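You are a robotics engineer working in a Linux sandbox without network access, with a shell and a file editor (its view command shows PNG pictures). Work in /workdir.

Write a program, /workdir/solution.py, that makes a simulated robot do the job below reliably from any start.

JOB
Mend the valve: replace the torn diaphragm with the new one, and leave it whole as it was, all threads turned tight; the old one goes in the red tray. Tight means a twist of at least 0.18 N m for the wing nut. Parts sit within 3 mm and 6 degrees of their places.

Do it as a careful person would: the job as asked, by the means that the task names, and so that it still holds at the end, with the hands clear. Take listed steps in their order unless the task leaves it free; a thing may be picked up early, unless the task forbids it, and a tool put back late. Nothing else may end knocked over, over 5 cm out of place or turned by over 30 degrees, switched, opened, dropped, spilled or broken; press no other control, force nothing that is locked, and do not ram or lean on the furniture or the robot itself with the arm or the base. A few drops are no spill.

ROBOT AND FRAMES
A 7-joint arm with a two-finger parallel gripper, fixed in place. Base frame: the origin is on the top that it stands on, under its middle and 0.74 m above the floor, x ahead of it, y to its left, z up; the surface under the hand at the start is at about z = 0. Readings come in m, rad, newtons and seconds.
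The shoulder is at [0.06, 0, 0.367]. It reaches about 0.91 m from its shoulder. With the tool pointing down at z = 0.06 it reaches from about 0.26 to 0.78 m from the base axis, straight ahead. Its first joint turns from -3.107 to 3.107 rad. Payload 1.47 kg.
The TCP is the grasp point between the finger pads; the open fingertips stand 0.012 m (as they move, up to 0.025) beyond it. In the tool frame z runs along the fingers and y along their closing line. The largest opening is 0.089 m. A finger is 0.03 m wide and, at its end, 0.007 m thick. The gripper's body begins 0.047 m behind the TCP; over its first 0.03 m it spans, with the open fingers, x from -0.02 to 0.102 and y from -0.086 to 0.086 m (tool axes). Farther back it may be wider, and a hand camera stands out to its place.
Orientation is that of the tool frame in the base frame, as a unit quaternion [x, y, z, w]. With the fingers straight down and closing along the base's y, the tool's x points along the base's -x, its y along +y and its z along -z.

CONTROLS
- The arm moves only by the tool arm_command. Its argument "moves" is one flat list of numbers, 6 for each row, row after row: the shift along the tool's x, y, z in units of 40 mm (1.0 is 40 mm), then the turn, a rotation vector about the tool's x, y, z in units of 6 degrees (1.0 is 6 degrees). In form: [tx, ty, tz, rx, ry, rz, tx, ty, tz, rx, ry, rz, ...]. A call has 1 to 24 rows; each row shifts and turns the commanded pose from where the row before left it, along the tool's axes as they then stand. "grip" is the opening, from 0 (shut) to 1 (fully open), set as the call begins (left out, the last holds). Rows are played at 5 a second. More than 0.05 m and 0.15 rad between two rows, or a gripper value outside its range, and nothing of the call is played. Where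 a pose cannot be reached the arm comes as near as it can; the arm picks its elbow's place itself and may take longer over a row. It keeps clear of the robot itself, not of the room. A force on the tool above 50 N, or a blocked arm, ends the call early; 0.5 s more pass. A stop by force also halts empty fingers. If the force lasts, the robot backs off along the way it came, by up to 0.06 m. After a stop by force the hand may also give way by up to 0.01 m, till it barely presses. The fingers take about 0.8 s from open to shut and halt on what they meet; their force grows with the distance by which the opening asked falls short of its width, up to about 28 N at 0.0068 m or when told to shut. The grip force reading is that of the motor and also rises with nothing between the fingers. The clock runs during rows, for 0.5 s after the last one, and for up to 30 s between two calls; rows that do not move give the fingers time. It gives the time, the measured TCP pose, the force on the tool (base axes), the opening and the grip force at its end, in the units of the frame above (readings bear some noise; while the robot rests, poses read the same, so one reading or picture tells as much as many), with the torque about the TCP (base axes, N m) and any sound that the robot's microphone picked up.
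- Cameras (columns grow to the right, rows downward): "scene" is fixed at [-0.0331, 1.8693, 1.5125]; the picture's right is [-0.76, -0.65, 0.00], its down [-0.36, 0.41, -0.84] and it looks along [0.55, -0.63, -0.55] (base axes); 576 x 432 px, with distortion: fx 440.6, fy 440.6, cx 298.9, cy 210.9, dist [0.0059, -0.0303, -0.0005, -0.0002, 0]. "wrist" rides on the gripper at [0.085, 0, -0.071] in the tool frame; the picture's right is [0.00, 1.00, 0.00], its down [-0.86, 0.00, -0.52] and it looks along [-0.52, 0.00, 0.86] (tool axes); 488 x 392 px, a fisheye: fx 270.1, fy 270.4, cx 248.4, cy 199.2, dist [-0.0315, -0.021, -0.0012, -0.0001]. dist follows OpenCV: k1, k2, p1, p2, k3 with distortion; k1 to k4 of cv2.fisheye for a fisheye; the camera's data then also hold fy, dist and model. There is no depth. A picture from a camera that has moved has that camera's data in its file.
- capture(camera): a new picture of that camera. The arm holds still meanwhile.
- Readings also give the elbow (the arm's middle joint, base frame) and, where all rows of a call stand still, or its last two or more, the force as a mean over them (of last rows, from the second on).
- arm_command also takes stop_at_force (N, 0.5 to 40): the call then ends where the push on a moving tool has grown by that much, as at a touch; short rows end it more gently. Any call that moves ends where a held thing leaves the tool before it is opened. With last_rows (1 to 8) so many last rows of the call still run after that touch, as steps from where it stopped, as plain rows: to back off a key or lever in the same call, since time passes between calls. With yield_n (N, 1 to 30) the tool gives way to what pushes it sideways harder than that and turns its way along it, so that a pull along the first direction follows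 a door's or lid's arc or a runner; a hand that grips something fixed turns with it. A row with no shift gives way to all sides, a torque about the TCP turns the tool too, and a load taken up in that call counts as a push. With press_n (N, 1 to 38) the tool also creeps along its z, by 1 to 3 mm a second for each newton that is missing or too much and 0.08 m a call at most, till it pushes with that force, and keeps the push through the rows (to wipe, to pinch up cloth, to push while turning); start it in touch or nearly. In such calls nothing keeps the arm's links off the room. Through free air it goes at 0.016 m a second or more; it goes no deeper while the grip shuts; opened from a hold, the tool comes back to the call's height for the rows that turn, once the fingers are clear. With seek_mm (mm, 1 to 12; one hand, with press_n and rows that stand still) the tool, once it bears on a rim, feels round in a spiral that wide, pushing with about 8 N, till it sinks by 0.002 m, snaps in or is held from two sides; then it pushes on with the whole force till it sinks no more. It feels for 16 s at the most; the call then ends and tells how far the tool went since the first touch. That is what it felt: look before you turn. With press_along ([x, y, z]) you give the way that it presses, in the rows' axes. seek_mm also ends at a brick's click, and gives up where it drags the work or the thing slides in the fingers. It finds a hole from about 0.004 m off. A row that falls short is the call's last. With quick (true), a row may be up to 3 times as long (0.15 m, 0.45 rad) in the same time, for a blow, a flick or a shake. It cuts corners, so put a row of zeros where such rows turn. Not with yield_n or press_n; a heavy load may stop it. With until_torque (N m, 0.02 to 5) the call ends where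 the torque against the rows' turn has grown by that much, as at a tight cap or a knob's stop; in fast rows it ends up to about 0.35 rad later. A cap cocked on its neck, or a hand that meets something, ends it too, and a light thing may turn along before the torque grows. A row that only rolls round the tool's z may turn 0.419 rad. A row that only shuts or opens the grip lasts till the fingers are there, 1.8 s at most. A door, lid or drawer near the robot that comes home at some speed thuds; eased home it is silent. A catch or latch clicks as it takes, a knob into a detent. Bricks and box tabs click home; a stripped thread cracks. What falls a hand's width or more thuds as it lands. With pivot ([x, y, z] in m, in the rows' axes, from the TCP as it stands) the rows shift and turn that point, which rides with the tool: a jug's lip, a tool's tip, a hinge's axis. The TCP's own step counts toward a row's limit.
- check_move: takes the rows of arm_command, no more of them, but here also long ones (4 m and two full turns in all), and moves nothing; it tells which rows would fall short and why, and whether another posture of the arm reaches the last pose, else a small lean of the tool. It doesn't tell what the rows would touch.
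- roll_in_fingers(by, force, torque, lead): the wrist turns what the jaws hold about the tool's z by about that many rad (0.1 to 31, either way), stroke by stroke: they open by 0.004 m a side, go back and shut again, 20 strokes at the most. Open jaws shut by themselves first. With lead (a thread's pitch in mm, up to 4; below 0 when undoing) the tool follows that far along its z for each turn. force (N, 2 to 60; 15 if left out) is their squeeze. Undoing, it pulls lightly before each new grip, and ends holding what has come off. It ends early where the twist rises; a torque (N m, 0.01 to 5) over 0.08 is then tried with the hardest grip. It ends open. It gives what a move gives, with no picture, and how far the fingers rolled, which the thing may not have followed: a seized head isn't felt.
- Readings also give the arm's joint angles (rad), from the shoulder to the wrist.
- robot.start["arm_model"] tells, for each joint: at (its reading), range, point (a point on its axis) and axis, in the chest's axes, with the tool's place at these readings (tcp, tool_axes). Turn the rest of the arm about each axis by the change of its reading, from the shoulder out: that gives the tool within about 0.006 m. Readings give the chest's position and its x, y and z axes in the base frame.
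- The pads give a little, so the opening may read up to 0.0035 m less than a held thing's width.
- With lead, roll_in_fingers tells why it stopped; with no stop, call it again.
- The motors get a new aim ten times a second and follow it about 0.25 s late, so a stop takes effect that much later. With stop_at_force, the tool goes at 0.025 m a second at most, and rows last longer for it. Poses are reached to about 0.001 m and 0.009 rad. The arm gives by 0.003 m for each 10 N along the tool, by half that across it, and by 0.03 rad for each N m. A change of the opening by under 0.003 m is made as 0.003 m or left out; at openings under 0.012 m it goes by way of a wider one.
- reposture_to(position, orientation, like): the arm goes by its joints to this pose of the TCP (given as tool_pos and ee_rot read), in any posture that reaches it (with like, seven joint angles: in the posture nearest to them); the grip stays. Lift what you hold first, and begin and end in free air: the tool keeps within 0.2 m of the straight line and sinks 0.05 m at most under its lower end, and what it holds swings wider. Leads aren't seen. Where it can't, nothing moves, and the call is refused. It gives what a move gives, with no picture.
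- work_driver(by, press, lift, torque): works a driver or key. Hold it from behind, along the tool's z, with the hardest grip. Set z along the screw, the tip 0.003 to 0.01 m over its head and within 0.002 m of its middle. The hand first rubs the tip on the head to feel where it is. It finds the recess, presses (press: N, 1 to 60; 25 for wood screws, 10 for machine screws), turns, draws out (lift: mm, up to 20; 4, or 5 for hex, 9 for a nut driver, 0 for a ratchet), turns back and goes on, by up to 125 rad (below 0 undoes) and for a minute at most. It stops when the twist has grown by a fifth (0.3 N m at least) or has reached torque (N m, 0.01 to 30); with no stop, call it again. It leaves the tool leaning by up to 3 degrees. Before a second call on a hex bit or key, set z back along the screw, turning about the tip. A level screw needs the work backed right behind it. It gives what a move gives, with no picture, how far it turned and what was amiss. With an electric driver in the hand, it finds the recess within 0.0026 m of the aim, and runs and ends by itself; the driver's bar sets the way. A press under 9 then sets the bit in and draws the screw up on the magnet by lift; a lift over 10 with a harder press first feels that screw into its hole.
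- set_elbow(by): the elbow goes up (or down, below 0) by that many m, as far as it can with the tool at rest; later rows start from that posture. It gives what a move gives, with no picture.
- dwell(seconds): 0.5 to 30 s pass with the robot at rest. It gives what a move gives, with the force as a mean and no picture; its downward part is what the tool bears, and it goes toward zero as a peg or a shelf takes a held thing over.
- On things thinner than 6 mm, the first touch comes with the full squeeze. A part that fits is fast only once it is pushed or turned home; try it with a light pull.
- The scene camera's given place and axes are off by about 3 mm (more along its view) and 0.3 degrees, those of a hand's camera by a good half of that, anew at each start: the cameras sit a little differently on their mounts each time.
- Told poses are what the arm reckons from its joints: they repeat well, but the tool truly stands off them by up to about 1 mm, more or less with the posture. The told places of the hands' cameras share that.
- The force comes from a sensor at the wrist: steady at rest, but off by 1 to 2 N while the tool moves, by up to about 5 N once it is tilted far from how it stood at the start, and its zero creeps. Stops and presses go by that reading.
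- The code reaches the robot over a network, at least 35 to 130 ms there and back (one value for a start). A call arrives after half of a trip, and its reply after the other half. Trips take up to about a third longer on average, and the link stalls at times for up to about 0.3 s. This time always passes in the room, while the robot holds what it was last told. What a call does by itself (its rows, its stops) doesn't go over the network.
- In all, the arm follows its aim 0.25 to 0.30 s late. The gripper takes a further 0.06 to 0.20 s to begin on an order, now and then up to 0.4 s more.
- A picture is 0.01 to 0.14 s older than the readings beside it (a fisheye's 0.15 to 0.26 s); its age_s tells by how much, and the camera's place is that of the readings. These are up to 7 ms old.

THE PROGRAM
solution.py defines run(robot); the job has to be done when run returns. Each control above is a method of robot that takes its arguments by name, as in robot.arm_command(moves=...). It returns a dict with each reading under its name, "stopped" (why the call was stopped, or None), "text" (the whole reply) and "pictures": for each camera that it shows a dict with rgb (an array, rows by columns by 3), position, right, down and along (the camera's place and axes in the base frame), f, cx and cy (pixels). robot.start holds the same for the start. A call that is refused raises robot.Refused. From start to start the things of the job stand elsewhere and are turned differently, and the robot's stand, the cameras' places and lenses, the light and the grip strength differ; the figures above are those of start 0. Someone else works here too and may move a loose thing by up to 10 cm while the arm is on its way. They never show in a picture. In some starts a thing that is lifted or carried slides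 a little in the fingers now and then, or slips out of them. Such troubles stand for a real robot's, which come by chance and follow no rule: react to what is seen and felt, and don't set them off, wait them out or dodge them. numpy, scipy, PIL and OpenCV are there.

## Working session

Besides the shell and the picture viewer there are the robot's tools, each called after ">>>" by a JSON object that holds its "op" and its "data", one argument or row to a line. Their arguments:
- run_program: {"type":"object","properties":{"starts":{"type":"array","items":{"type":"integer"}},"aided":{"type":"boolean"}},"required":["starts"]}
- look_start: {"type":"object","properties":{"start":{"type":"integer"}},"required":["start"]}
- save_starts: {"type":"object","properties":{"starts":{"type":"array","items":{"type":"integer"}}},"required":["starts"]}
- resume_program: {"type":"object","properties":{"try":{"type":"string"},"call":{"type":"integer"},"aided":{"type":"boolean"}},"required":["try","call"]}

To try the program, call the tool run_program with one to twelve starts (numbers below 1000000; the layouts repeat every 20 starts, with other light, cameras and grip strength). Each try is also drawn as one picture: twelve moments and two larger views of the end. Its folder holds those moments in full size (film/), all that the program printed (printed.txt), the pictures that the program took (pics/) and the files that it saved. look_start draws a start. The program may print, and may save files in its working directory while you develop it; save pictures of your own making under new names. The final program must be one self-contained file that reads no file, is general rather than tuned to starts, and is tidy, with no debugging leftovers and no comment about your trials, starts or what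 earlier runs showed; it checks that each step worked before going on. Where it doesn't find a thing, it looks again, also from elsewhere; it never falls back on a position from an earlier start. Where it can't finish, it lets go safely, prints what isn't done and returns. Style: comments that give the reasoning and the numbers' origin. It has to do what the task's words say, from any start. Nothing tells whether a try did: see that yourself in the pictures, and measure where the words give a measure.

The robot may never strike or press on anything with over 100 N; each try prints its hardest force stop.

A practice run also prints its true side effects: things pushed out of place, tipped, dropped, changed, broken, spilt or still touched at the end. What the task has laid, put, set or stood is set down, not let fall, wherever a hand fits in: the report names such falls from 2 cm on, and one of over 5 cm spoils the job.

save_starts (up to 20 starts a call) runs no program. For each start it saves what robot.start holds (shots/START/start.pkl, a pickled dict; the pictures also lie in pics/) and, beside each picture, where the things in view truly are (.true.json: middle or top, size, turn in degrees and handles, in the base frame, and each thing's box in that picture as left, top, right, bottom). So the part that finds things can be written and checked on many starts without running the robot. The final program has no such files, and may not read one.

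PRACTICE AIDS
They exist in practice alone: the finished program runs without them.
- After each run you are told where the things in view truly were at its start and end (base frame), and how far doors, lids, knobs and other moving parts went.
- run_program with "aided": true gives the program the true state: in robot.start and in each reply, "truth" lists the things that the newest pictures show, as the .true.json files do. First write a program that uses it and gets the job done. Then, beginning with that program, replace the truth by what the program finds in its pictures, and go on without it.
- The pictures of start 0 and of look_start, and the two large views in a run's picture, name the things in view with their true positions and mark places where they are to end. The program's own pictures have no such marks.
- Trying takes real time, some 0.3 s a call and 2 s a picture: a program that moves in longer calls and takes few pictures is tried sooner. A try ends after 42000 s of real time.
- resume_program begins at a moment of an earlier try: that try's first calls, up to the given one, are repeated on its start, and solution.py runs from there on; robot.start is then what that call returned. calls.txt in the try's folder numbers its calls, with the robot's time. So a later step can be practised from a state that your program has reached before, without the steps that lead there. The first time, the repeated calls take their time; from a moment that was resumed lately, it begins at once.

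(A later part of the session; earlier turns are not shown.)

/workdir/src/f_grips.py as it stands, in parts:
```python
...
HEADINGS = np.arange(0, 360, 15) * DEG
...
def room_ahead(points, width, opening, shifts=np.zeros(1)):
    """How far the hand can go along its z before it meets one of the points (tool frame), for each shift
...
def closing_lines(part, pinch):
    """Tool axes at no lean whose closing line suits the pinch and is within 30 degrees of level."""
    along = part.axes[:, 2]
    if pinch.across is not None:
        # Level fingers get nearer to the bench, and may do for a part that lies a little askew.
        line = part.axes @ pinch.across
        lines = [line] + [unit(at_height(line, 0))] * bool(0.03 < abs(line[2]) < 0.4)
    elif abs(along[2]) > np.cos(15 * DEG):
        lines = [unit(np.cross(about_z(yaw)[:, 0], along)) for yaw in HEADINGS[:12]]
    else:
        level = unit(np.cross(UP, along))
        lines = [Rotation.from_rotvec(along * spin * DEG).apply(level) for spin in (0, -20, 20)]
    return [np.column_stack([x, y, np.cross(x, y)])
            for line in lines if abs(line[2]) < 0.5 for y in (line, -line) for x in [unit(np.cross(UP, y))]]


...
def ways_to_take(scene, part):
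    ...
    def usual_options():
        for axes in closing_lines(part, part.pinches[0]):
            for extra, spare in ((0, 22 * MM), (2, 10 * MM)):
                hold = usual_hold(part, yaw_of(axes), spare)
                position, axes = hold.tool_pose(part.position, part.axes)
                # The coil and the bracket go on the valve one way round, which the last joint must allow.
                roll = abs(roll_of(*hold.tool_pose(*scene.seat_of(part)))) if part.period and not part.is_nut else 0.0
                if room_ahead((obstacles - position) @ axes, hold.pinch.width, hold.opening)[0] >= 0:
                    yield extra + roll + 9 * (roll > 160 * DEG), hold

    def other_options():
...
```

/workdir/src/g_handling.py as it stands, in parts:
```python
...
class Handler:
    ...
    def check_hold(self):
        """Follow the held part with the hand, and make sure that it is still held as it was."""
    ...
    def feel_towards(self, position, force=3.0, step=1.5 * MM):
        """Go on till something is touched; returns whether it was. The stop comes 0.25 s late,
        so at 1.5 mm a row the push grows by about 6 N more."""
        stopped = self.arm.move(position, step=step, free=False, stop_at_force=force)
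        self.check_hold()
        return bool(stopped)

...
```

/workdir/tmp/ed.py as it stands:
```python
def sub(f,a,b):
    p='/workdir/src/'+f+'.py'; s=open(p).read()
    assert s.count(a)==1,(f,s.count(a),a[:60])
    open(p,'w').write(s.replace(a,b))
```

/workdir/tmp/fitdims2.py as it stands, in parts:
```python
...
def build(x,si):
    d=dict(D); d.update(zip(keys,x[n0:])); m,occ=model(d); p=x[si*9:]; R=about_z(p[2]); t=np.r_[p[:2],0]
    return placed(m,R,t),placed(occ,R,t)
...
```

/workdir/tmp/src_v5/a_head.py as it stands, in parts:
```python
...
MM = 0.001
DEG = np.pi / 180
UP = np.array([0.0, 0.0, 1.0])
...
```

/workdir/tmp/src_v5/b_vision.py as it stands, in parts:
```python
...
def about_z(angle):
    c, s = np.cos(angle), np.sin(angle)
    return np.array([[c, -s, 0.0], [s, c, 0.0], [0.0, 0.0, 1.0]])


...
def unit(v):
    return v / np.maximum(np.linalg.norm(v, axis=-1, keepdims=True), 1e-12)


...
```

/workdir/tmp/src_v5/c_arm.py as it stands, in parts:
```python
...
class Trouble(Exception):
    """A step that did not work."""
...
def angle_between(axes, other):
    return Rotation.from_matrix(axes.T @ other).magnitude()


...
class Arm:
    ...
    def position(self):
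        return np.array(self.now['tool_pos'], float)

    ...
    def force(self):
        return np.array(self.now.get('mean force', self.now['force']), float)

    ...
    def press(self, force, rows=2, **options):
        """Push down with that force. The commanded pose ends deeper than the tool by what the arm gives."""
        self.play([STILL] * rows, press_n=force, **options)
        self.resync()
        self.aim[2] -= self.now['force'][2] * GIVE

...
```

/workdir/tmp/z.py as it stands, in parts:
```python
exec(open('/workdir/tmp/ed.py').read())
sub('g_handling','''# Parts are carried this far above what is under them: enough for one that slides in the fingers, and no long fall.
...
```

```bash
cd /workdir && cat src/h_job.py
```

```text
# --------------------------------------------------------------------------
# The repair
# --------------------------------------------------------------------------

# The fingers close on a nut's hub, and turn this far before its wings bear on them.
WING_LAG = 18 * DEG
# 0.18 N m is asked for. The margin is three times the scatter of a mean of three readings;
# much more would turn the loose valve on the bench.
TIGHT = 0.25


class Repair(Handler):
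    """Takes the valve apart and puts it together again."""

    def __init__(self, robot):
        super().__init__(robot)
        self.unsettled, self.inside_known = False, True
        self.axis = None

    def heading_at(self, part):
        """The hand's yaw over a part's seat: the coil, nuts and bracket set it, and the round
        parts are taken from the side, where both studs are in view."""
        scene = self.scene
        along = yaw_of(scene.seat_of(part)[1]) if part.period else yaw_of(scene.axes) + np.pi / 2
        return bearing(scene.position) + wrap(along - bearing(scene.position), np.pi)

    def look_at_seat(self, part):
        """Bring the open hand over a part on the valve; returns the picture from there."""
        def above():
            return backed_off(usual_hold(part, self.heading_at(part)).tool_pose(part.position, part.axes))
        return self.hover_at_valve(above, usual_hold(part, 0.0).opening)

    def grip_on_valve(self, part):
        self.look_at_seat(part)
        hold = usual_hold(part, self.heading_at(part))
        self.axis = hold.tool_pose(part.position, part.axes)[0]
        part.failed_grips.append((part.position, self.arm.aim_axes))
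        # After two vain tries it is not as it is thought to be. A nut can't have left its stud.
        if len(part.failed_grips) > 2 and not part.is_nut:
            part.where, part.failed_grips = 'lost', []
            raise Trouble(f'the {part.name} is not in its seat')
        self.approach(part, hold)
        self.close_on(part, hold)
        part.failed_grips, part.missed_at = [], []

    def take_from_valve(self, part):
        self.grip_on_valve(part)
        if part.is_nut:
            self.unscrew(part)
        self.lift(part)

    # ---- wing nuts

    def turn_nut(self, nut, roll, **options):
        """With the hub held, roll the hand to there and follow the thread; returns whether it was stopped."""
        arm = self.arm
        before = roll_of(self.axis, arm.aim_axes)
        climb = max((roll - before) / (2 * np.pi) * PITCH, -max(nut.rise, 0.0))
        stopped = arm.move(self.axis + climb * UP, pointing_down(bearing(self.axis) + roll), free=False, **options)
        nut.rise += (roll_of(self.axis, arm.axes) - before) / (2 * np.pi) * PITCH
        self.axis[2] += climb
        self.scene.turn_on_seat(nut, yaw_of(arm.axes) - np.sign(roll - before) * WING_LAG)
        return bool(stopped)

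    def regrip(self, nut, back):
        """Open, roll half a turn back round the nut and take its hub again."""
        arm = self.arm
        # A grip beside the stud's axis shows as a side force; the arm gives 0.15 mm a newton across.
        self.axis[:2] += np.clip((arm.force - self.idle_force)[:2] * 0.06 * MM, -0.5 * MM, 0.5 * MM)
        self.axis[2] = nut.seat[2] + max(nut.rise, 0.0) + nut.tips + TIP
        axes = about_z(back * np.pi) @ arm.aim_axes
        arm.rest(1, nut.hold.opening)
        if arm.move(arm.aim, axes, turn=0.4, after=1):
            raise Trouble(f'the fingers caught on the {nut.name}')
        arm.settle(self.axis, axes, 0.6 * MM)
        self.close_on(nut, nut.hold)

    def unscrew(self, nut):
        """Half turns anticlockwise, till a light pull lifts the nut."""
        arm = self.arm
        for _ in range(20):
            if self.turn_nut(nut, 90 * DEG):
                raise Trouble(f'the {nut.name} does not turn')
            if nut.rise > nut.proud - 0.3 * MM:
                start = arm.position[2]
                for _ in range(8):
                    arm.move(arm.aim + MM * UP, free=False, after=3)
                    if arm.force[2] - self.idle_force[2] < -2.5:
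                        break
                    if arm.position[2] - start > 3 * MM:
                        nut.hold, nut.rise = usual_hold(nut, yaw_of(arm.axes)), nut.proud
                        return
                arm.move(self.axis, free=False)
            self.regrip(nut, -1)
        raise Trouble(f'the {nut.name} does not come off')

    def tighten(self, nut):
        """Turn by 5 degrees, or about 0.04 N m, at a time till the nut is tight; False if the wrist runs out
        of roll first. The twist is read right after each step, as it relaxes at rest."""
        arm, twists = self.arm, [0.0] * 3
        while np.mean(twists[-3:]) < TIGHT:
            roll = roll_of(self.axis, arm.aim_axes) - 5 * DEG
            if roll < -155 * DEG:
                return False
            if self.turn_nut(nut, roll):
                raise Trouble(f'the hand was stopped at the {nut.name}')
            twists.append(arm.twist - self.idle_twist)
        return True

    def screw_on(self, nut):
        """Half turns clockwise till the nut seats, then tighten it."""
        arm = self.arm
        for _ in range(18):
            seated = self.turn_nut(nut, -90 * DEG, until_torque=0.1) or arm.twist - self.idle_twist > 0.1
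            if seated and self.tighten(nut):
                break
            self.regrip(nut, 1)
        else:
            nut.rise = nut.proud
            self.take_off_again(nut, 'does not run down')
        if nut.rise > 1.2 * MM:
            self.take_off_again(nut, 'binds before it is down')
        nut.rise, nut.fastened = 0.0, True
        arm.rest(4, nut.hold.opening)
        self.go(arm.position + HOVER * UP)

    # ---- the cap

    def press_home(self, cap):
        """Push the cap on with the shut fingertips, harder each time, till it is heard to snap."""
        arm = self.arm
        for force in (18, 28, 38):
            if 'snap' in arm.sounds:
                break
            self.look_at_seat(cap)
            top = cap.position + (cap.height + TIP) * UP
            self.go(top + 8 * MM * UP, opening=0.0, after=4)
            if not self.feel_towards(top - 3 * MM * UP):
                cap.where = 'lost'
                raise Trouble('the cap is not under the fingertips')
            arm.press(force, 12)
            self.go(top + 20 * MM * UP)
        if 'snap' not in arm.sounds:
            self.grip_on_valve(cap)
            self.take_off_again(cap, 'does not snap home')
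        cap.fastened = True

    def take_off_again(self, part, complaint):
        if part.is_nut:
            self.unscrew(part)
        self.lift(part)
        raise Trouble(f'the {part.name} {complaint}')

    # ---- fitting

    def seat_pose(self, part):
        """The tool pose that puts the held part in its seat; a nut's leaves the wrist half a turn to go."""
        position, axes = self.scene.seat_of(part)
        position[2] = part.seat[2] + part.proud
        if part.is_nut or not part.period:
            yaw = bearing(position) + 90 * DEG if part.is_nut else self.heading_at(part)
            axes = pointing_down(yaw) @ part.hold.turn
        return part.hold.tool_pose(position, axes)

    def insert(self, part):
        """Lower the held part into its seat. Where it catches on a rim, it stands 3 mm or more too high:
        a push lets the chamfers work, and if that fails the hand feels round for the way in."""
        arm = self.arm

        def above():
            position, axes = self.seat_pose(part)
            return at_height(position, self.safe_levels([(position, axes)])[0]), axes
        view = self.hover_at_valve(above)
        # Its depth can be felt only in a known hold. A third slide in a row would more likely be a trick of the light.
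        if part.slides < 2 and self.has_slid(view, part):
            part.slides += 1
            raise Trouble(f'the {part.name} has slid in the fingers')
        position, axes = self.seat_pose(part)
        entrance = position + (part.entry - part.proud + 7 * MM) * UP
        self.go(at_height(position, arm.aim[2]), axes)
        if self.feel_towards(entrance, 4.0, 4 * MM):
            raise Trouble(f'something is in the way of the {part.name}')
        arm.settle(entrance, axes, 0.3 * MM)
        for _ in range(3):
            if not self.feel_towards(position - 4 * MM * UP):
                raise Trouble(f'the {part.name} meets no seat')
            for options in ({}, {'seek_mm': 3}):
                if arm.position[2] - position[2] > (1.8 if options else 0.8) * MM:
                    arm.press(6, **options)
                    self.check_hold()
            if arm.position[2] - position[2] <= 1.8 * MM:
                return
        raise Trouble(f'the {part.name} does not go into its place')

    def fit(self, part):
        arm, scene = self.arm, self.scene
        arm.sounds = ''
        self.insert(part)
        if part.is_nut:
            part.where, part.rise, self.axis = 'valve', part.proud, arm.position
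            return self.screw_on(part)
        self.let_go(part)
        part.where = part.put = 'valve'
        scene.set_valve(scene.position, scene.axes)
        self.check_seat(part)

    def check_seat(self, part):
        """See that a part sits in its seat. Nothing but the hand has set the coil's turn, so that is measured."""
        scene = self.scene
        view = self.look_at_seat(part)
        if not scene.shows_seated(view, part):
            part.where = 'lost'
        elif part.name == 'coil':
            # The terminals have to face the camera: from the side they blend with the plate's lettering.
            roll = np.clip(roll_of(part.position, part.axes), -150 * DEG, 150 * DEG)
            self.travel(self.arm.aim, pointing_down(bearing(part.position) + roll))
            axes = scene.read_turn([view, self.look()], part)
            if not scene.in_seat(part, part.position, axes):
                part.lay(part.position, axes)

    # ---- the order of work

    def arrived(self, part, goal):
        if goal == 'valve':
            return part.where == 'valve' and (part.fastened or not part.proud)
        if goal == 'tray':
            return part.where == 'loose' and part.put == 'tray' and self.scene.in_red_tray(part)
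        return (part.where == 'loose' and part.upright and part.spot is not None
                and level_distance(part.position, part.spot) < 20 * MM)

    def locate(self, part):
        scene = self.scene
        try:
            self.find_part(part)
        except Missing:
            # A part that was felt to go home, and shows nowhere else, is there but hard to see.
            if part.put != 'valve':
                raise
            part.lay(*scene.seat_of(part))
        if not part.is_nut and scene.in_seat(part, part.position, part.axes):
            part.where = 'valve'
            scene.set_valve(scene.position, scene.axes)

    def check_inside(self):
        """A mishap over the open valve may have upset what was already in there."""
        for part in self.scene.having('valve'):
            self.check_seat(part)
        self.inside_known = True

    def advance(self, part, goal):
        """One step towards having the part on the bench, in the red tray or on the valve.
        A part that can't be taken in the usual hold is first stood on a free spot."""
        self.straighten()
        if part.where == 'lost':
            return self.locate(part)
        if goal == 'valve' and not (self.inside_known or self.held or self.scene.parts['bonnet'].where == 'valve'):
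            return self.check_inside()
        if part.where == goal == 'valve':
            if not part.is_nut:
                return self.press_home(part)
            self.grip_on_valve(part)
            return self.screw_on(part)
        if part.where == 'valve':
            self.take_from_valve(part)
        elif part.where == 'loose':
            self.pick_up(part)
        if goal == 'bench' or not part.hold.usual:
            self.set_down(part, self.scene.free_spots(part), 'bench')
        elif goal == 'tray':
            self.discard(part)
        else:
            self.fit(part)

    def get_clear(self):
        """After a step that failed, bring the hand into free air. A hold that has failed is not trusted again."""
        arm, part = self.arm, self.held
        arm.resync()
        if part:
            part.hold.usual = False
        else:
            arm.rest(4, max(arm.gap, 36 * MM))
        self.feel_towards(backed_off((arm.aim, arm.aim_axes), 20 * MM)[0], 10.0, 5 * MM)
        level = self.safe_levels([(arm.aim, arm.aim_axes)])[0] if part else 0.17
        self.feel_towards(at_height(arm.aim, max(arm.aim[2], level)), 10.0, 5 * MM)
        self.unsettled = False

    def work_through(self, steps):
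        """Work on the first of the steps (part, goal) that isn't done, till all are. A part that is off the valve
        but can't be got where it should go is left for later, as the rest may make room."""
        effort, left = Counter(), set()
        while pending := [(part, goal) for part, goal in steps if part not in left and not self.arrived(part, goal)]:
            part, goal = pending[0]
            effort[part] += 1
            try:
                if self.unsettled:
                    self.get_clear()
                self.advance(part, goal)
            except Trouble as trouble:
                print(f'Setback: {trouble}.')
                self.unsettled, self.inside_known = True, False
                effort[part] += 10 * isinstance(trouble, Missing)
            if effort[part] > 30 and not self.arrived(part, goal):
                if goal == 'valve' or part.where in ('valve', 'hand'):
                    raise Trouble(f'the {part.name} cannot be brought to the {goal}')
                left.add(part)

    def mend(self):
        """The leaflet's order, backwards and then forwards."""
        *outer, torn, spare = self.scene.parts.values()
        self.survey()
        self.work_through([(part, 'bench') for part in outer] + [(torn, 'tray')])
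        # The spare has only been seen from afar.
        spare.where = 'lost'
        self.work_through([(part, 'valve') for part in [spare, *outer[::-1]]])
        if torn.where == 'loose' and not self.scene.track_part(self.look_down_on(torn.position, 0.12), torn):
            torn.where = 'lost'
        self.work_through([(torn, 'tray')])

    def withdraw(self):
        """Put down what is still held, and take the open hand up and away from the work."""
        arm, part = self.arm, self.held
        if self.unsettled or part:
            self.get_clear()
        if part:
            try:
                self.set_down(part, self.scene.free_spots(part), 'bench')
            except Trouble:
                if self.held:
                    self.feel_towards(at_height(arm.aim, 0.0), 4.0, 3 * MM)
                    self.let_go(part)
        self.go(at_height(arm.aim, max(arm.aim[2], 0.2)))
        self.go(at_height(arm.aim, SURVEY_HEIGHT), opening=FULL_OPENING)

    def unfinished(self):
        *outer, torn, spare = self.scene.parts.values()
        notes = [] if self.arrived(torn, 'tray') else ['the torn diaphragm has not been laid in the red tray']
        if torn.where == 'valve':
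            outer = [part for part in outer if part.where != 'valve' or part.rise]
        return notes + [f'the {part.name} is not {"fastened" if part.where == "valve" else "in its place"}'
                        for part in [spare, *outer[::-1]] if not self.arrived(part, 'valve')]


def run(robot):
    repair = Repair(robot)
    for stage in (repair.mend, repair.withdraw):
        try:
            stage()
        except Trouble as trouble:
            print(f'Stopped: {trouble}.')
    notes = repair.unfinished()
    print('Not done: ' + '; '.join(notes) + '.' if notes else 'The valve is mended.')
```

```bash
cd /workdir && cat tmp/chk.py; cat tmp/hooks.py; python3 tmp/chk.py 034; ls runs/034_start109 | head -20; grep -n "plunger" runs/034_start109/log.txt | head -20
```

```text
import sys,glob,re
# chk.py NNN: last three twists of each nut, seating heights of the inner parts, force stops
for d in sorted(glob.glob('/workdir/runs/%s_*'%sys.argv[1])):
    L=open(d+'/log.txt').read().split('\n'); out=[]
    for i,l in enumerate(L):
        if 'tighten(' in l and '-> True' in l:
            out.append('/'.join(re.search(r'Mz (\S+)',x).group(1)[1:] for x in L[i-3:i] if 'Mz' in x))
    ins=['%s %s'%(m.group(1)[:4],m.group(2)) for l in L for m in [re.search(r'insert\((.*?):hand\) ->.*?p \[\s*\S+\s+\S+\s+(\S+?)\s*\]',l)] if m and 'nut' not in m.group(1)]
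    seats=[m.group(1) for l in L for m in [re.search(r'check_seat\(.*?\) ->\s+(\w+)',l)] if m]
    print(d[-8:],out,' '.join(ins),''.join(s[0] for s in seats),'snap' if any('snap' in l for l in L) else 'NOSNAP',[l.strip()[:14] for l in L if '50 N' in l],L[-2][:20])


# ---- dev hooks
import pickle, builtins, traceback, time as _time, functools
_f=open('log.txt','w')
np.set_printoptions(precision=1,suppress=True,linewidth=250)
_D=[0]; _N=[0,0]; _H=[None]
def log(*a): builtins.print(' '*_D[0]+' '.join(str(x) for x in a),file=_f,flush=True)
def print(*a): builtins.print(*a); log('PRINT',*a)
def _state(h):
    sc=h.scene
    return dict(valve=(sc.position,sc.axes),mount=h.arm.mount.copy(),
        parts={n:dict(where=p.where,position=p.position,axes=p.axes,hold=None if p.hold is None else dict(offset=p.hold.offset,turn=p.hold.turn,opening=p.hold.opening,usual=p.hold.usual,pinch=p.pinches.index(p.hold.pinch)),
                      seat_yaw=p.seat_yaw,spot=p.spot,rise=p.rise,put=p.put,fastened=p.fastened) for n,p in sc.parts.items()},
        bare=np.packbits(sc.bare),red=np.packbits(sc.red),aim=(h.arm.aim.copy(),h.arm.aim_axes.copy()),idle=(h.idle_force,h.idle_twist),call=_N[1])
_call=Arm.call
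def _cl(self,control,**a):
    _N[1]+=1
    r=_call(self,control,**a)
    st=r.get('stopped')
    if r.get('heard') or (st and 'as much as was asked' not in st): log('! c%d'%_N[1],r.get('time_s'),st,r.get('heard') or '')
    if control=='check_move' and 'every row is in reach' not in r['text']: log('  unreachable:',r['text'][:160].replace('\n',' '))
    return r
Arm.call=_cl
_look=Arm.look
def _lk(self):
    v=_look(self); _N[0]+=1
    pickle.dump(dict(pic=v.picture,gap=v.gap,truth=self.now.get('truth'),where=[f.name for f in traceback.extract_stack()[-9:-1]],**_state(_H[0])),open('p%03d.pkl'%_N[0],'wb'))
    return v
Arm.look=_lk
_init=Handler.__init__
def _in(self,robot): _init(self,robot); _H[0]=self
Handler.__init__=_in
_TN={'cap':'coil cap','coil':'solenoid coil','bracket':'clamp bracket','bonnet':'valve bonnet'}
def _truth(part):
    nm=_TN.get(part.name,'wing nut' if 'nut' in part.name else part.name)
    ts=[t for t in _H[0].arm.now.get('truth') or [] if nm in t['name']]
    if not ts or part.position is None: return ''
    c=part.position+part.axes@[0.005*(part.name=='coil'),0,part.height/2]
    t=min(ts,key=lambda t:np.linalg.norm(np.array(t['centre'])-c))
    return 'TRUE-est %s tilt %s/%.0f yaw %.0f'%((np.array(t['centre'])-c)*1000,t['tilt'],np.degrees(np.arccos(np.clip(part.axes[2,2],-1,1))),np.degrees(wrap(t['yaw']*DEG-yaw_of(part.axes)-np.pi/2*(part.name=='coil'))))
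def _now():
    a=_H[0].arm; l=a.now
    return 'p %s yaw %.0f lean %.0f F %s Mz %.2f gap %.1f'%(a.position*1000,np.degrees(yaw_of(a.axes)),np.degrees(np.arcsin(a.axes[2,0])),np.array(l['force']),l['moment'][2],l['finger_gap']*1000)
def _trace(cls,name,deep=True,extra=None):
    fn=getattr(cls,name)
    @functools.wraps(fn)
    def w(self,*a,**k):
        part=next((x for x in a if isinstance(x,Part)),None); t0=_time.process_time()
        head='%s(%s)'%(name,', '.join([part.name+':'+part.where]*1+[x for x in a if isinstance(x,str)]) if part else '')
        if deep: log('%.0fs c%d >'%(_H[0].arm.now['time_s'],_N[1]),head); _D[0]+=1
        try: r=fn(self,*a,**k)
        except Trouble as e:
            _D[0]-=deep; log('c%d X'%_N[1],head,e,'|',_now(),'q',np.array(_H[0].arm.now['joint angles'])); raise
        _D[0]-=deep; cpu=_time.process_time()-t0
        if not deep: log('c%d p%d'%(_N[1],_N[0]),head,'->',r if isinstance(r,(bool,np.bool_)) else '',extra(self,part,a) if extra else _now(),'cpu %.1f'%cpu if cpu>3 else '')
        return r
    setattr(cls,name,w)
def _pp(self,part,a): return 'at %s tilt %.0f %s'%(part.position*1000,np.degrees(np.arccos(np.clip(part.axes[2,2],-1,1))),_truth(part)) if part.position is not None else ''
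for n in 'survey find_valve find_part pick_up set_down discard straighten'.split()[:-1]: _trace(Handler,n)
for n in 'take_from_valve fit screw_on press_home get_clear withdraw'.split(): _trace(Repair,n)
for n in 'approach close_on lift let_go shift_clear'.split(): _trace(Handler,n,False)
for n in 'insert unscrew tighten'.split(): _trace(Repair,n,False)
_trace(Repair,'turn_nut',False,lambda s,p,a:'rise %.2f '%(p.rise*1000)+_now())
_trace(Repair,'check_seat',False,lambda s,p,a:p.where+' '+_truth(p))
_trace(Arm,'press',False); _trace(Arm,'reposture',False)
_trace(Scene,'search_part',False,_pp)
_adv=Repair.advance
def _ad(self,part,goal):
    pickle.dump(_state(self),open('s%04d.pkl'%_N[1],'wb')); return _adv(self,part,goal)
Repair.advance=_ad
_tv=Scene.track_valve
def _tv2(self,view):
    p,y=self.position,yaw_of(self.axes); ok=_tv(self,view)
    log('valve p%d'%_N[0],ok,(self.position-p)[:2]*1000,'%.2f'%np.degrees(wrap(yaw_of(self.axes)-y)),'agree %.2f'%agreement([view],placed(VALVE_BODY,self.axes,self.position),self.solids('valve','loose','hand')))
    return ok
Scene.track_valve=_tv2
_tp=Scene.track_part
def _tp2(self,view,part):
    p,y=part.position,yaw_of(part.axes); ok=_tp(self,view,part)
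    log('part p%d'%_N[0],part.name,ok,(part.position-p)[:2]*1000,'%.1f'%np.degrees(wrap(yaw_of(part.axes)-y)),'agree %.2f'%agreement([view],part.shape,self.all_but(part)),_truth(part))
    return ok
Scene.track_part=_tp2
_ap=Handler.approach
def _ap2(self,part,hold):
    if not hold.usual: log('hold pinch',part.pinches.index(hold.pinch),'offset',hold.offset*1000,'opening %.0f'%(hold.opening*1000),'righting %.0f'%np.degrees(righting_lean(part,hold.turn)))
    return _ap(self,part,hold)
Handler.approach=_ap2
def _restore(job,s):
    sc=job.scene; sc.position,sc.axes=s['valve']; job.arm.mount[:]=s['mount']; job.arm.aim,job.arm.aim_axes=s['aim']; job.idle_force,job.idle_twist=s['idle']
    sc.bare,sc.red=(np.unpackbits(s[k])[:len(CELLS)].reshape(BENCH.shape[:2]).astype(bool) for k in('bare','red'))
    for n,d in s['parts'].items():
        p=sc.parts[n]
        for k in 'where position axes seat_yaw spot rise put fastened'.split(): setattr(p,k,d[k])
        h=d['hold']; p.hold=h and Hold(p.pinches[h['pinch']],h['offset'],h['turn'],h['opening'],h['usual'])
_run=run
def run(robot):
    t0=_time.process_time()
    try: _run(robot); log('END cpu %.0f'%(_time.process_time()-t0))
    except Exception: log(traceback.format_exc()); builtins.print('FAILED',traceback.format_exc()[-600:])
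start100 ['.18/.29/.33', '.24/.25/.32'] new  77.9 plun 93.7 bonn 111.6 brac 94.5 coil 118.3 coil 118.2 cap 134.7 vvvvlvv snap [] END cpu 226
start101 ['.23/.30/.41', '.19/.27/.35'] new  78.8 plun 95.1 bonn 111.6 brac 94.8 coil 117.3 cap 133.1 vvvvvv snap [] END cpu 51
start102 ['.21/.29/.32', '.22/.29/.27'] new  76.6 plun 94.2 bonn 112.5 brac 94.6 coil 117.9 cap 133.5 vvvvvv snap [] END cpu 68
start103 ['.28/.27/.40', '.24/.34/.37'] new  78.2 plun 95.4 bonn 111.8 brac 94.8 coil 117.8 coil 117.8 cap 133.3 vvvvlvv snap [] END cpu 108
start104 ['.19/.28/.29', '.21/.24/.32'] new  79. plun 95. bonn 112.4 brac 94.4 coil 117.7 cap 133.7 vvvvvv snap [] END cpu 160
start105 ['.19/.29/.27', '.23/.25/.27'] new  79.3 plun 94.9 bonn 112.1 brac 94.4 coil 117.3 cap 135.4 vvvvvv snap [] END cpu 130
start106 ['.20/.25/.31', '.21/.24/.30'] new  78. plun 91.5 bonn 111.6 brac 94.7 coil 118. cap 133.7 vvvvvv snap ['! c293 628.2 s'] END cpu 262
start107 ['.24/.28/.35', '.19/.32/.30'] new  78.8 plun 94.8 bonn 111.6 brac 95.3 coil 118. cap 134.3 vvvvvv snap [] END cpu 54
start108 ['.29/.26/.42', '.20/.36/.31'] new  77.3 plun 97.1 bonn 111.4 brac 94.2 coil 118. cap 133.3 vvvvvv snap [] END cpu 58
start109 ['.18/.30/.24', '.23/.27/.36'] new  78.1 plun 91.6 bonn 112.4 brac 94.8 coil 117.9 cap 134. vvvvvv snap [] END cpu 48
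start110 ['.23/.30/.36', '.32/.29/.34'] new  78.5 plun 90.1 bonn 112.1 brac 94.8 coil 118.3 cap 134.7 vvvvvv snap [] END cpu 48
start111 ['.21/.32/.34', '.22/.23/.34'] new  77.4 plun 95. bonn 112.3 brac 94.8 coil 118. cap 133.4 vvvvvv snap [] END cpu 58
calls.txt
film
film.png
log.txt
p001.pkl
p002.pkl
p003.pkl
p004.pkl
p005.pkl
p006.pkl
p007.pkl
p008.pkl
p009.pkl
p010.pkl
p011.pkl
p012.pkl
p013.pkl
p014.pkl
p015.pkl
p016.pkl
105:528s c239 > take_from_valve(plunger:valve)
107: c243 p21 approach(plunger:valve) ->  p [ 533.3 -232.7   94.4] yaw 61 lean -0 F [0.2 0.1 0.5] Mz 0.00 gap 30.0 
108: c244 p21 close_on(plunger:valve) ->  p [ 533.3 -232.7   94.3] yaw 61 lean -0 F [0.3 0.2 0.4] Mz 0.00 gap 8.0 
109: c246 p21 lift(plunger:valve) ->  p [ 533.3 -232.6  107.6] yaw 61 lean -0 F [0.1 0.2 0. ] Mz 0.00 gap 8.0 
110:543s c246 > set_down(plunger:hand, bench)
111: c252 p21 let_go(plunger:hand) ->  p [ 439.1 -127.8   81. ] yaw 12 lean -0 F [0.1 0.2 0.2] Mz -0.01 gap 29.6 
112: part p22 plunger True [0.9 0.3] 0.0 agree 0.85 
136:648s c297 > pick_up(plunger:loose)
137: part p33 plunger True [ 0.3 -0.2] 0.0 agree 0.90 
138: c302 p33 approach(plunger:lost) ->  p [ 441.6 -128.1   39.3] yaw -15 lean 0 F [0.4 0.2 0.2] Mz -0.01 gap 30.4 
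139: part p34 plunger True [-0.4  0.1] 0.0 agree 0.65 
140: c304 p34 close_on(plunger:lost) ->  p [ 441.5 -128.    39.3] yaw -15 lean 0 F [0.4 0.3 0.4] Mz 0.00 gap 8.0 
141: c306 p34 lift(plunger:lost) ->  p [ 441.1 -127.7   51.4] yaw -15 lean 0 F [0.4 0.  0. ] Mz -0.01 gap 8.0 
142:663s c306 > fit(plunger:hand)
146: c313 p35 insert(plunger:hand) ->  p [ 531.1 -234.5   91.6] yaw 61 lean 0 F [3.6 3.5 5.7] Mz -0.01 gap 8.0 
147: c317 p35 let_go(plunger:hand) ->  p [ 530.3 -234.4  135.3] yaw 62 lean 0 F [0.3 0.2 0.4] Mz 0.00 gap 29.6 
149: c319 p36 check_seat(plunger:valve) ->  valve  
```

```bash
cd /workdir && for s in 106 109 110 108 101; do echo == $s; grep -n -A8 "fit(plunger" runs/034_start$s/log.txt | cut -c1-200; done; sed -n 305,322p runs/034_start110/calls.txt | cut -c1-260; cat tmp/show.py
```

```text
== 106
144:670s c323 > fit(plunger:hand)
145- valve p35 True [-0.1 -0.3] -0.01 agree 0.68
146- c330 p35 press() ->  p [519.1 -80.5  97.9] yaw 49 lean -0 F [0.2 0.1 0.1] Mz 0.00 gap 8.1 
147- c331 p35 press() ->  p [519.8 -81.2  91.5] yaw 48 lean -0 F [ 0.6 -0.5  6.1] Mz -0.01 gap 7.5 
148- c331 p35 insert(plunger:hand) ->  p [519.8 -81.2  91.5] yaw 48 lean -0 F [ 0.6 -0.5  6.1] Mz -0.01 gap 7.5 
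149- c334 p35 let_go(plunger:hand) ->  p [515.5 -80.9 131.5] yaw 49 lean 0 F [0.  0.1 0.2] Mz -0.01 gap 29.6 
150- valve p36 True [0.2 0.2] -0.04 agree 0.71
151- c336 p36 check_seat(plunger:valve) ->  valve  
152-c339 p36 reposture() ->  p [520.  -81.  340.5] yaw -10 lean -0 F [-0.2 -0.4  0.3] Mz -0.01 gap 29.6 
== 109
142:663s c306 > fit(plunger:hand)
143- valve p35 True [0.  0.3] -0.05 agree 0.61
144- c312 p35 press() ->  p [ 533.5 -231.7   96.1] yaw 61 lean 0 F [0.3 0.2 0.4] Mz -0.01 gap 8.0 
145- c313 p35 press() ->  p [ 531.1 -234.5   91.6] yaw 61 lean 0 F [3.6 3.5 5.7] Mz -0.01 gap 8.0 
146- c313 p35 insert(plunger:hand) ->  p [ 531.1 -234.5   91.6] yaw 61 lean 0 F [3.6 3.5 5.7] Mz -0.01 gap 8.0 
147- c317 p35 let_go(plunger:hand) ->  p [ 530.3 -234.4  135.3] yaw 62 lean 0 F [0.3 0.2 0.4] Mz 0.00 gap 29.6 
148- valve p36 True [0.2 0.1] 0.10 agree 0.64
149- c319 p36 check_seat(plunger:valve) ->  valve  
150-698s c319 > pick_up(bonnet:loose)
== 110
142:663s c306 > fit(plunger:hand)
143- valve p35 True [-0.1 -0.1] -0.02 agree 0.71
144- c316 p35 press() ->  p [ 518.2 -200.7   97.1] yaw -68 lean -0 F [ 0.4 -0.3 -0.3] Mz 0.01 gap 7.9 
145- c317 p35 press() ->  p [ 520.5 -200.7   90.1] yaw -67 lean -0 F [-2.7 -2.2  3.7] Mz 0.00 gap 7.9 
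146- c317 p35 insert(plunger:hand) ->  p [ 520.5 -200.7   90.1] yaw -67 lean -0 F [-2.7 -2.2  3.7] Mz 0.00 gap 7.9 
147- c320 p35 let_go(plunger:hand) ->  p [ 522.2 -196.7  130.3] yaw -68 lean -1 F [ 0.3 -0.2 -0.2] Mz 0.01 gap 29.5 
148- valve p36 True [0.3 0. ] -0.03 agree 0.71
149- c322 p36 check_seat(plunger:valve) ->  valve  
150-700s c322 > pick_up(bonnet:loose)
== 108
143:692s c322 > fit(plunger:hand)
144- valve p35 True [-0.1  0. ] 0.06 agree 0.79
145- c332 p35 press() ->  p [ 496.3 -132.4   97.1] yaw -105 lean -0 F [0.4 0.2 0.4] Mz 0.02 gap 8.0 
146- c332 p35 insert(plunger:hand) ->  p [ 496.3 -132.4   97.1] yaw -105 lean -0 F [0.4 0.2 0.4] Mz 0.02 gap 8.0 
147- c335 p35 let_go(plunger:hand) ->  p [ 496.5 -133.3  140.4] yaw -105 lean -0 F [-0.1  0.5  0. ] Mz 0.02 gap 29.7 
148- valve p36 True [-0.1 -0.1] -0.06 agree 0.81
149- c337 p36 check_seat(plunger:valve) ->  valve  
150-712s c337 > pick_up(bonnet:loose)
151- part p37 bonnet True [-0.2 -0.2] 0.0 agree 0.81 
== 101
152:719s c327 > fit(plunger:hand)
153- valve p37 True [0.2 0.2] 0.14 agree 0.71
154- c334 p37 press() ->  p [ 392.7 -122.6   95.1] yaw -85 lean 0 F [ 0.5 -0.3 -0.3] Mz -0.01 gap 8.1 
155- c334 p37 insert(plunger:hand) ->  p [ 392.7 -122.6   95.1] yaw -85 lean 0 F [ 0.5 -0.3 -0.3] Mz -0.01 gap 8.1 
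156- c337 p37 let_go(plunger:hand) ->  p [ 391.2 -122.9  136.7] yaw -85 lean 0 F [ 0.6 -0.4 -0.1] Mz -0.01 gap 29.6 
157- valve p38 True [-0.4 -0.1] -0.21 agree 0.75
158- c339 p38 check_seat(plunger:valve) ->  valve  
159-736s c339 > pick_up(bonnet:loose)
160- part p39 bonnet True [-0.3 -0.1] 0.0 agree 0.70 
305 662.0 s arm_command
306 663.1 s arm_command
307 666.9 s arm_command
308 667.0 s capture
309 668.2 s arm_command
310 669.4 s arm_command
311 670.5 s arm_command
312 671.5 s arm_command
313 672.6 s arm_command
314 673.6 s arm_command
315 676.1 s arm_command
316 677.1 s arm_command
317 694.6 s arm_command
318 695.4 s arm_command
319 697.3 s arm_command
320 698.7 s arm_command
321 700.2 s arm_command
322 700.4 s capture
exec(open('/workdir/tmp/st.py').read())
# show.py run part half n1 n2 ...   (part 'valve' = centre of the valve at z=.06)
r,name,half=sys.argv[1],sys.argv[2],float(sys.argv[3]); ims=[]
for n in map(int,sys.argv[4:]):
    d=load(r,n); sc=scene_from(d)
    if name=='valve': m=sc.position+[0,0,.06]; shape=None
    elif name[0] in '0123456789': m=np.array(eval(name))*MM; shape=None
    else: P=[p for k,p in sc.parts.items() if name.strip('-') in k][0]; m=P.middle; shape=None if name[-1]=='-' else P.shape
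    ims.append(crop(d['view'],m,half,320,shape,'p%d'%n))
tile(ims,min(4,len(ims)),'/workdir/tmp/a.png')
```

```bash
cd /workdir && for d in runs/034_start1*; do echo == $d; grep -h -E "press\(\)|insert\(" $d/log.txt | sed -E 's/^ *c[0-9]+ p[0-9]+ //; s/->  p \[ *[-0-9.]+ +[-0-9.]+ +([-0-9.]+) *\] yaw [-0-9]+ lean [-0-9]+ F \[ *[-0-9.]+ +[-0-9.]+ +([-0-9.]+) *\].*/\1 F\2/; s/:hand//; s/insert//; s/press\(\)/P/' | tr '\n' ' ' | sed -E 's/ wing nut//g; s/ diaphragm//g'; echo; done
```

```text
== runs/034_start100
(new) 77.9 F0.5 (plunger) 93.7 F1.3 (bonnet) 111.6 F0.5 (bracket) 94.5 F0.7 P 106.2 F1. (second) 106.2 F1. (first) 105.7 F0.6 P 144.5 F-0.5 P 118.3 F0.8 (coil) 118.3 F0.8 P 142.1 F0.1 P 118.2 F1.9 (coil) 118.2 F1.9 (cap) 134.7 F1. P 141.9 F19.3 
== runs/034_start101
(new) 78.8 F-0.2 P 95.1 F-0.3 (plunger) 95.1 F-0.3 (bonnet) 111.6 F0.1 (bracket) 94.8 F-0.3 (second) 106.4 F-0.4 P 110.1 F8.7 P 106.1 F0.1 (first) 106.1 F0.1 (coil) 117.3 F-0.1 P 134.8 F-0.1 P 133.1 F0.4 (cap) 133.1 F0.4 P 142.2 F17.8 
== runs/034_start102
(new) 76.6 F3.6 (plunger) 94.2 F0.7 (bonnet) 112.5 F1.2 (bracket) 94.6 F1.4 (second) 106.9 F0.1 (first) 106.2 F0.9 (coil) 117.9 F1. P 138.1 F6.1 P 133.5 F1.5 (cap) 133.5 F1.5 P 142.4 F17.9 
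== runs/034_start103
(new) 78.2 F-0.1 P 95.4 F-0.2 (plunger) 95.4 F-0.2 (bonnet) 111.8 F0.1 (bracket) 94.8 F0.3 (second) 106.1 F0.2 (first) 107.1 F0.9 (coil) 117.8 F0.6 (coil) 117.8 F0.4 P 136.9 F6.4 P 133.3 F8. (cap) 133.3 F8. P 143.4 F18.2 P 142.1 F28. 
== runs/034_start104
P 79. F7.4 (new) 79. F7.4 P 95. F0. (plunger) 95. F0. (bonnet) 112.4 F-0.1 (bracket) 94.4 F-0.6 P 106.5 F0.9 (second) 106.5 F0.9  c483 X (first) the first has slipped out of the fingers | p [441.4  25.8  54.7] yaw 46 lean 0 F [ 0.9  0.2 -1.3] Mz -0.01 gap 0.0 q [-0.3  0.4  0.3  2.5 -0.4  0.2 -0.4] (first) 105.7 F-0.9 P 146.9 F-2.3 P 117.7 F-1. (coil) 117.7 F-1. P 133.7 F11.1 (cap) 133.7 F11.1 P 142.4 F18.3 
== runs/034_start105
(new) 79.3 F0. P 94.9 F-0.6 (plunger) 94.9 F-0.6 (bonnet) 112.1 F-0.2 (bracket) 94.4 F-0.3 P 110.7 F9.7 P 106.4 F0.4 (second) 106.4 F0.4 (first) 106.6 F-0.3 (coil) 117.3 F-0.7 P 135.4 F-0.7 (cap) 135.4 F-0.7 P 142.2 F19.4 
== runs/034_start106
P 78. F8.7 (new) 78. F8.7 P 97.9 F0.1 P 91.5 F6.1 (plunger) 91.5 F6.1 (bonnet) 111.6 F0.5  c377 X (bracket) the bracket has slipped out of the fingers | p [509.4  40.8  78.3] yaw -6 lean 0 F [0.  0.  0.3] Mz -0.01 gap 0.0 q [-0.3  0.5  0.4  2.3 -0.4  0.4  0.5] (bracket) 94.7 F0.4 P 106.4 F3.5 (second) 106.4 F3.5 (first) 107.2 F0.2 (coil) 118. F1. (cap) 133.7 F1.7 P 142.3 F17.8 
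== runs/034_start107
(new) 78.8 F-0.9 (plunger) 94.8 F-0.8 (bonnet) 111.6 F-0.2 (bracket) 95.3 F-0.3 (second) 107.1 F-0.6 P 107. F3.6 (first) 107. F3.6 (coil) 118. F0.5 P 134.3 F0.7 (cap) 134.3 F0.7 P 141.8 F17.3 
== runs/034_start108
(new) 77.3 F0.7 P 97.1 F0.4 (plunger) 97.1 F0.4 (bonnet) 111.4 F0.8 (bracket) 94.2 F0.6 (second) 106.5 F0. (first) 106.4 F0.4 (coil) 118. F0.6 (cap) 133.3 F0.2 P 143.3 F17.9 P 142.1 F28.3 
== runs/034_start109
(new) 78.1 F1. P 96.1 F0.4 P 91.6 F5.7 (plunger) 91.6 F5.7 (bonnet) 112.4 F0.7 (bracket) 94.8 F0.8 (second) 107.2 F0.8 P 106.8 F-0.3 (first) 106.8 F-0.3 P 149.9 F0.4 P 117.9 F-0.4 (coil) 117.9 F-0.4 P 134. F3.3 (cap) 134. F3.3 P 142.2 F17.7 
== runs/034_start110
(new) 78.5 F0.6 P 97.1 F-0.3 P 90.1 F3.7 (plunger) 90.1 F3.7 (bonnet) 112.1 F0.3 (bracket) 94.8 F0.5 (second) 106.8 F0.3 (first) 106.5 F0. P 151.3 F0.4 P 118.3 F5.4 (coil) 118.3 F5.4 P 134.7 F0.3 (cap) 134.7 F0.3 P 143.6 F18. P 142. F27.9 
== runs/034_start111
(new) 77.4 F-0.2 P 95. F0.5 (plunger) 95. F0.5 (bonnet) 112.3 F0. (bracket) 94.8 F0. P 110.6 F8.2 P 106.4 F0.5 (second) 106.4 F0.5 P 106.5 F1.3 (first) 106.5 F1.3 (coil) 118. F0.3 (cap) 133.4 F0.3 P 142. F19.5 
```

```bash
cd /workdir
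python3 - <<'EOF'
exec(open('/workdir/tmp/ed.py').read())
sub('src/h_job.py', '''        for _ in range(3):
            if not self.feel_towards(position - 4 * MM * UP):
                raise Trouble(f'the {part.name} meets no seat')
            for options in ({}, {'seek_mm': 3}):
                if arm.position[2] - position[2] > (1.8 if options else 0.8) * MM:
                    arm.press(6, **options)
                    self.check_hold()
            if arm.position[2] - position[2] <= 1.8 * MM:
                return
''', '''        for options in ({}, {'seek_mm': 3}) * 3:
            bears = arm.force[2] - self.idle_force[2] > 2
            if not bears and not self.feel_towards(position - 4 * MM * UP):
                raise Trouble(f'the {part.name} meets no seat')
            if arm.position[2] - position[2] > (1.8 if options else 0.8) * MM:
                arm.press(6, **options)
                self.check_hold()
            if arm.position[2] - position[2] <= 1.8 * MM:
                return
''')
sub('src/f_grips.py', '''        lines = [unit(np.cross(about_z(yaw)[:, 0], along)) for yaw in HEADINGS[:12]]
''', '''        lines = [part.axes @ about_z(yaw)[:, 1] for yaw in HEADINGS[:12]]
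''')
sub('src/f_grips.py', '''                if room_ahead((obstacles - position) @ axes, hold.pinch.width, hold.opening)[0] >= 0:
                    yield extra + roll + 9 * (roll > 160 * DEG), hold
''', '''                # Taken as it was left, even a round part goes back turned as it was.
                change = angle_between(hold.turn, part.hold.turn) if part.hold and part.hold.usual else 0.0
                if room_ahead((obstacles - position) @ axes, hold.pinch.width, hold.opening)[0] >= 0:
                    yield extra + change + roll + 9 * (roll > 160 * DEG), hold
''')
EOF
cat tmp/ed.py; diff -r src tmp/src_v5; awk 'length>120{print FILENAME": "FNR": "length}' src/*.py
```

```text
def sub(f,a,b):
    p='/workdir/src/'+f+'.py'; s=open(p).read()
    assert s.count(a)==1,(f,s.count(a),a[:60])
    open(p,'w').write(s.replace(a,b))
src/b_vision.py: 161: 121
src/b_vision.py: 285: 122
src/c_arm.py: 26: 122
src/e_scene.py: 14: 123
src/e_scene.py: 265: 122
src/e_scene.py: 272: 131
src/f_grips.py: 69: 122
src/f_grips.py: 193: 125
src/f_grips.py: 196: 123
src/g_handling.py: 69: 122
src/g_handling.py: 183: 123
src/g_handling.py: 319: 122Traceback (most recent call last):
  File "<stdin>", line 2, in <module>
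  File "<string>", line 2, in sub
FileNotFoundError: [Errno 2] No such file or directory: '/workdir/src/src/h_job.py.py'
```

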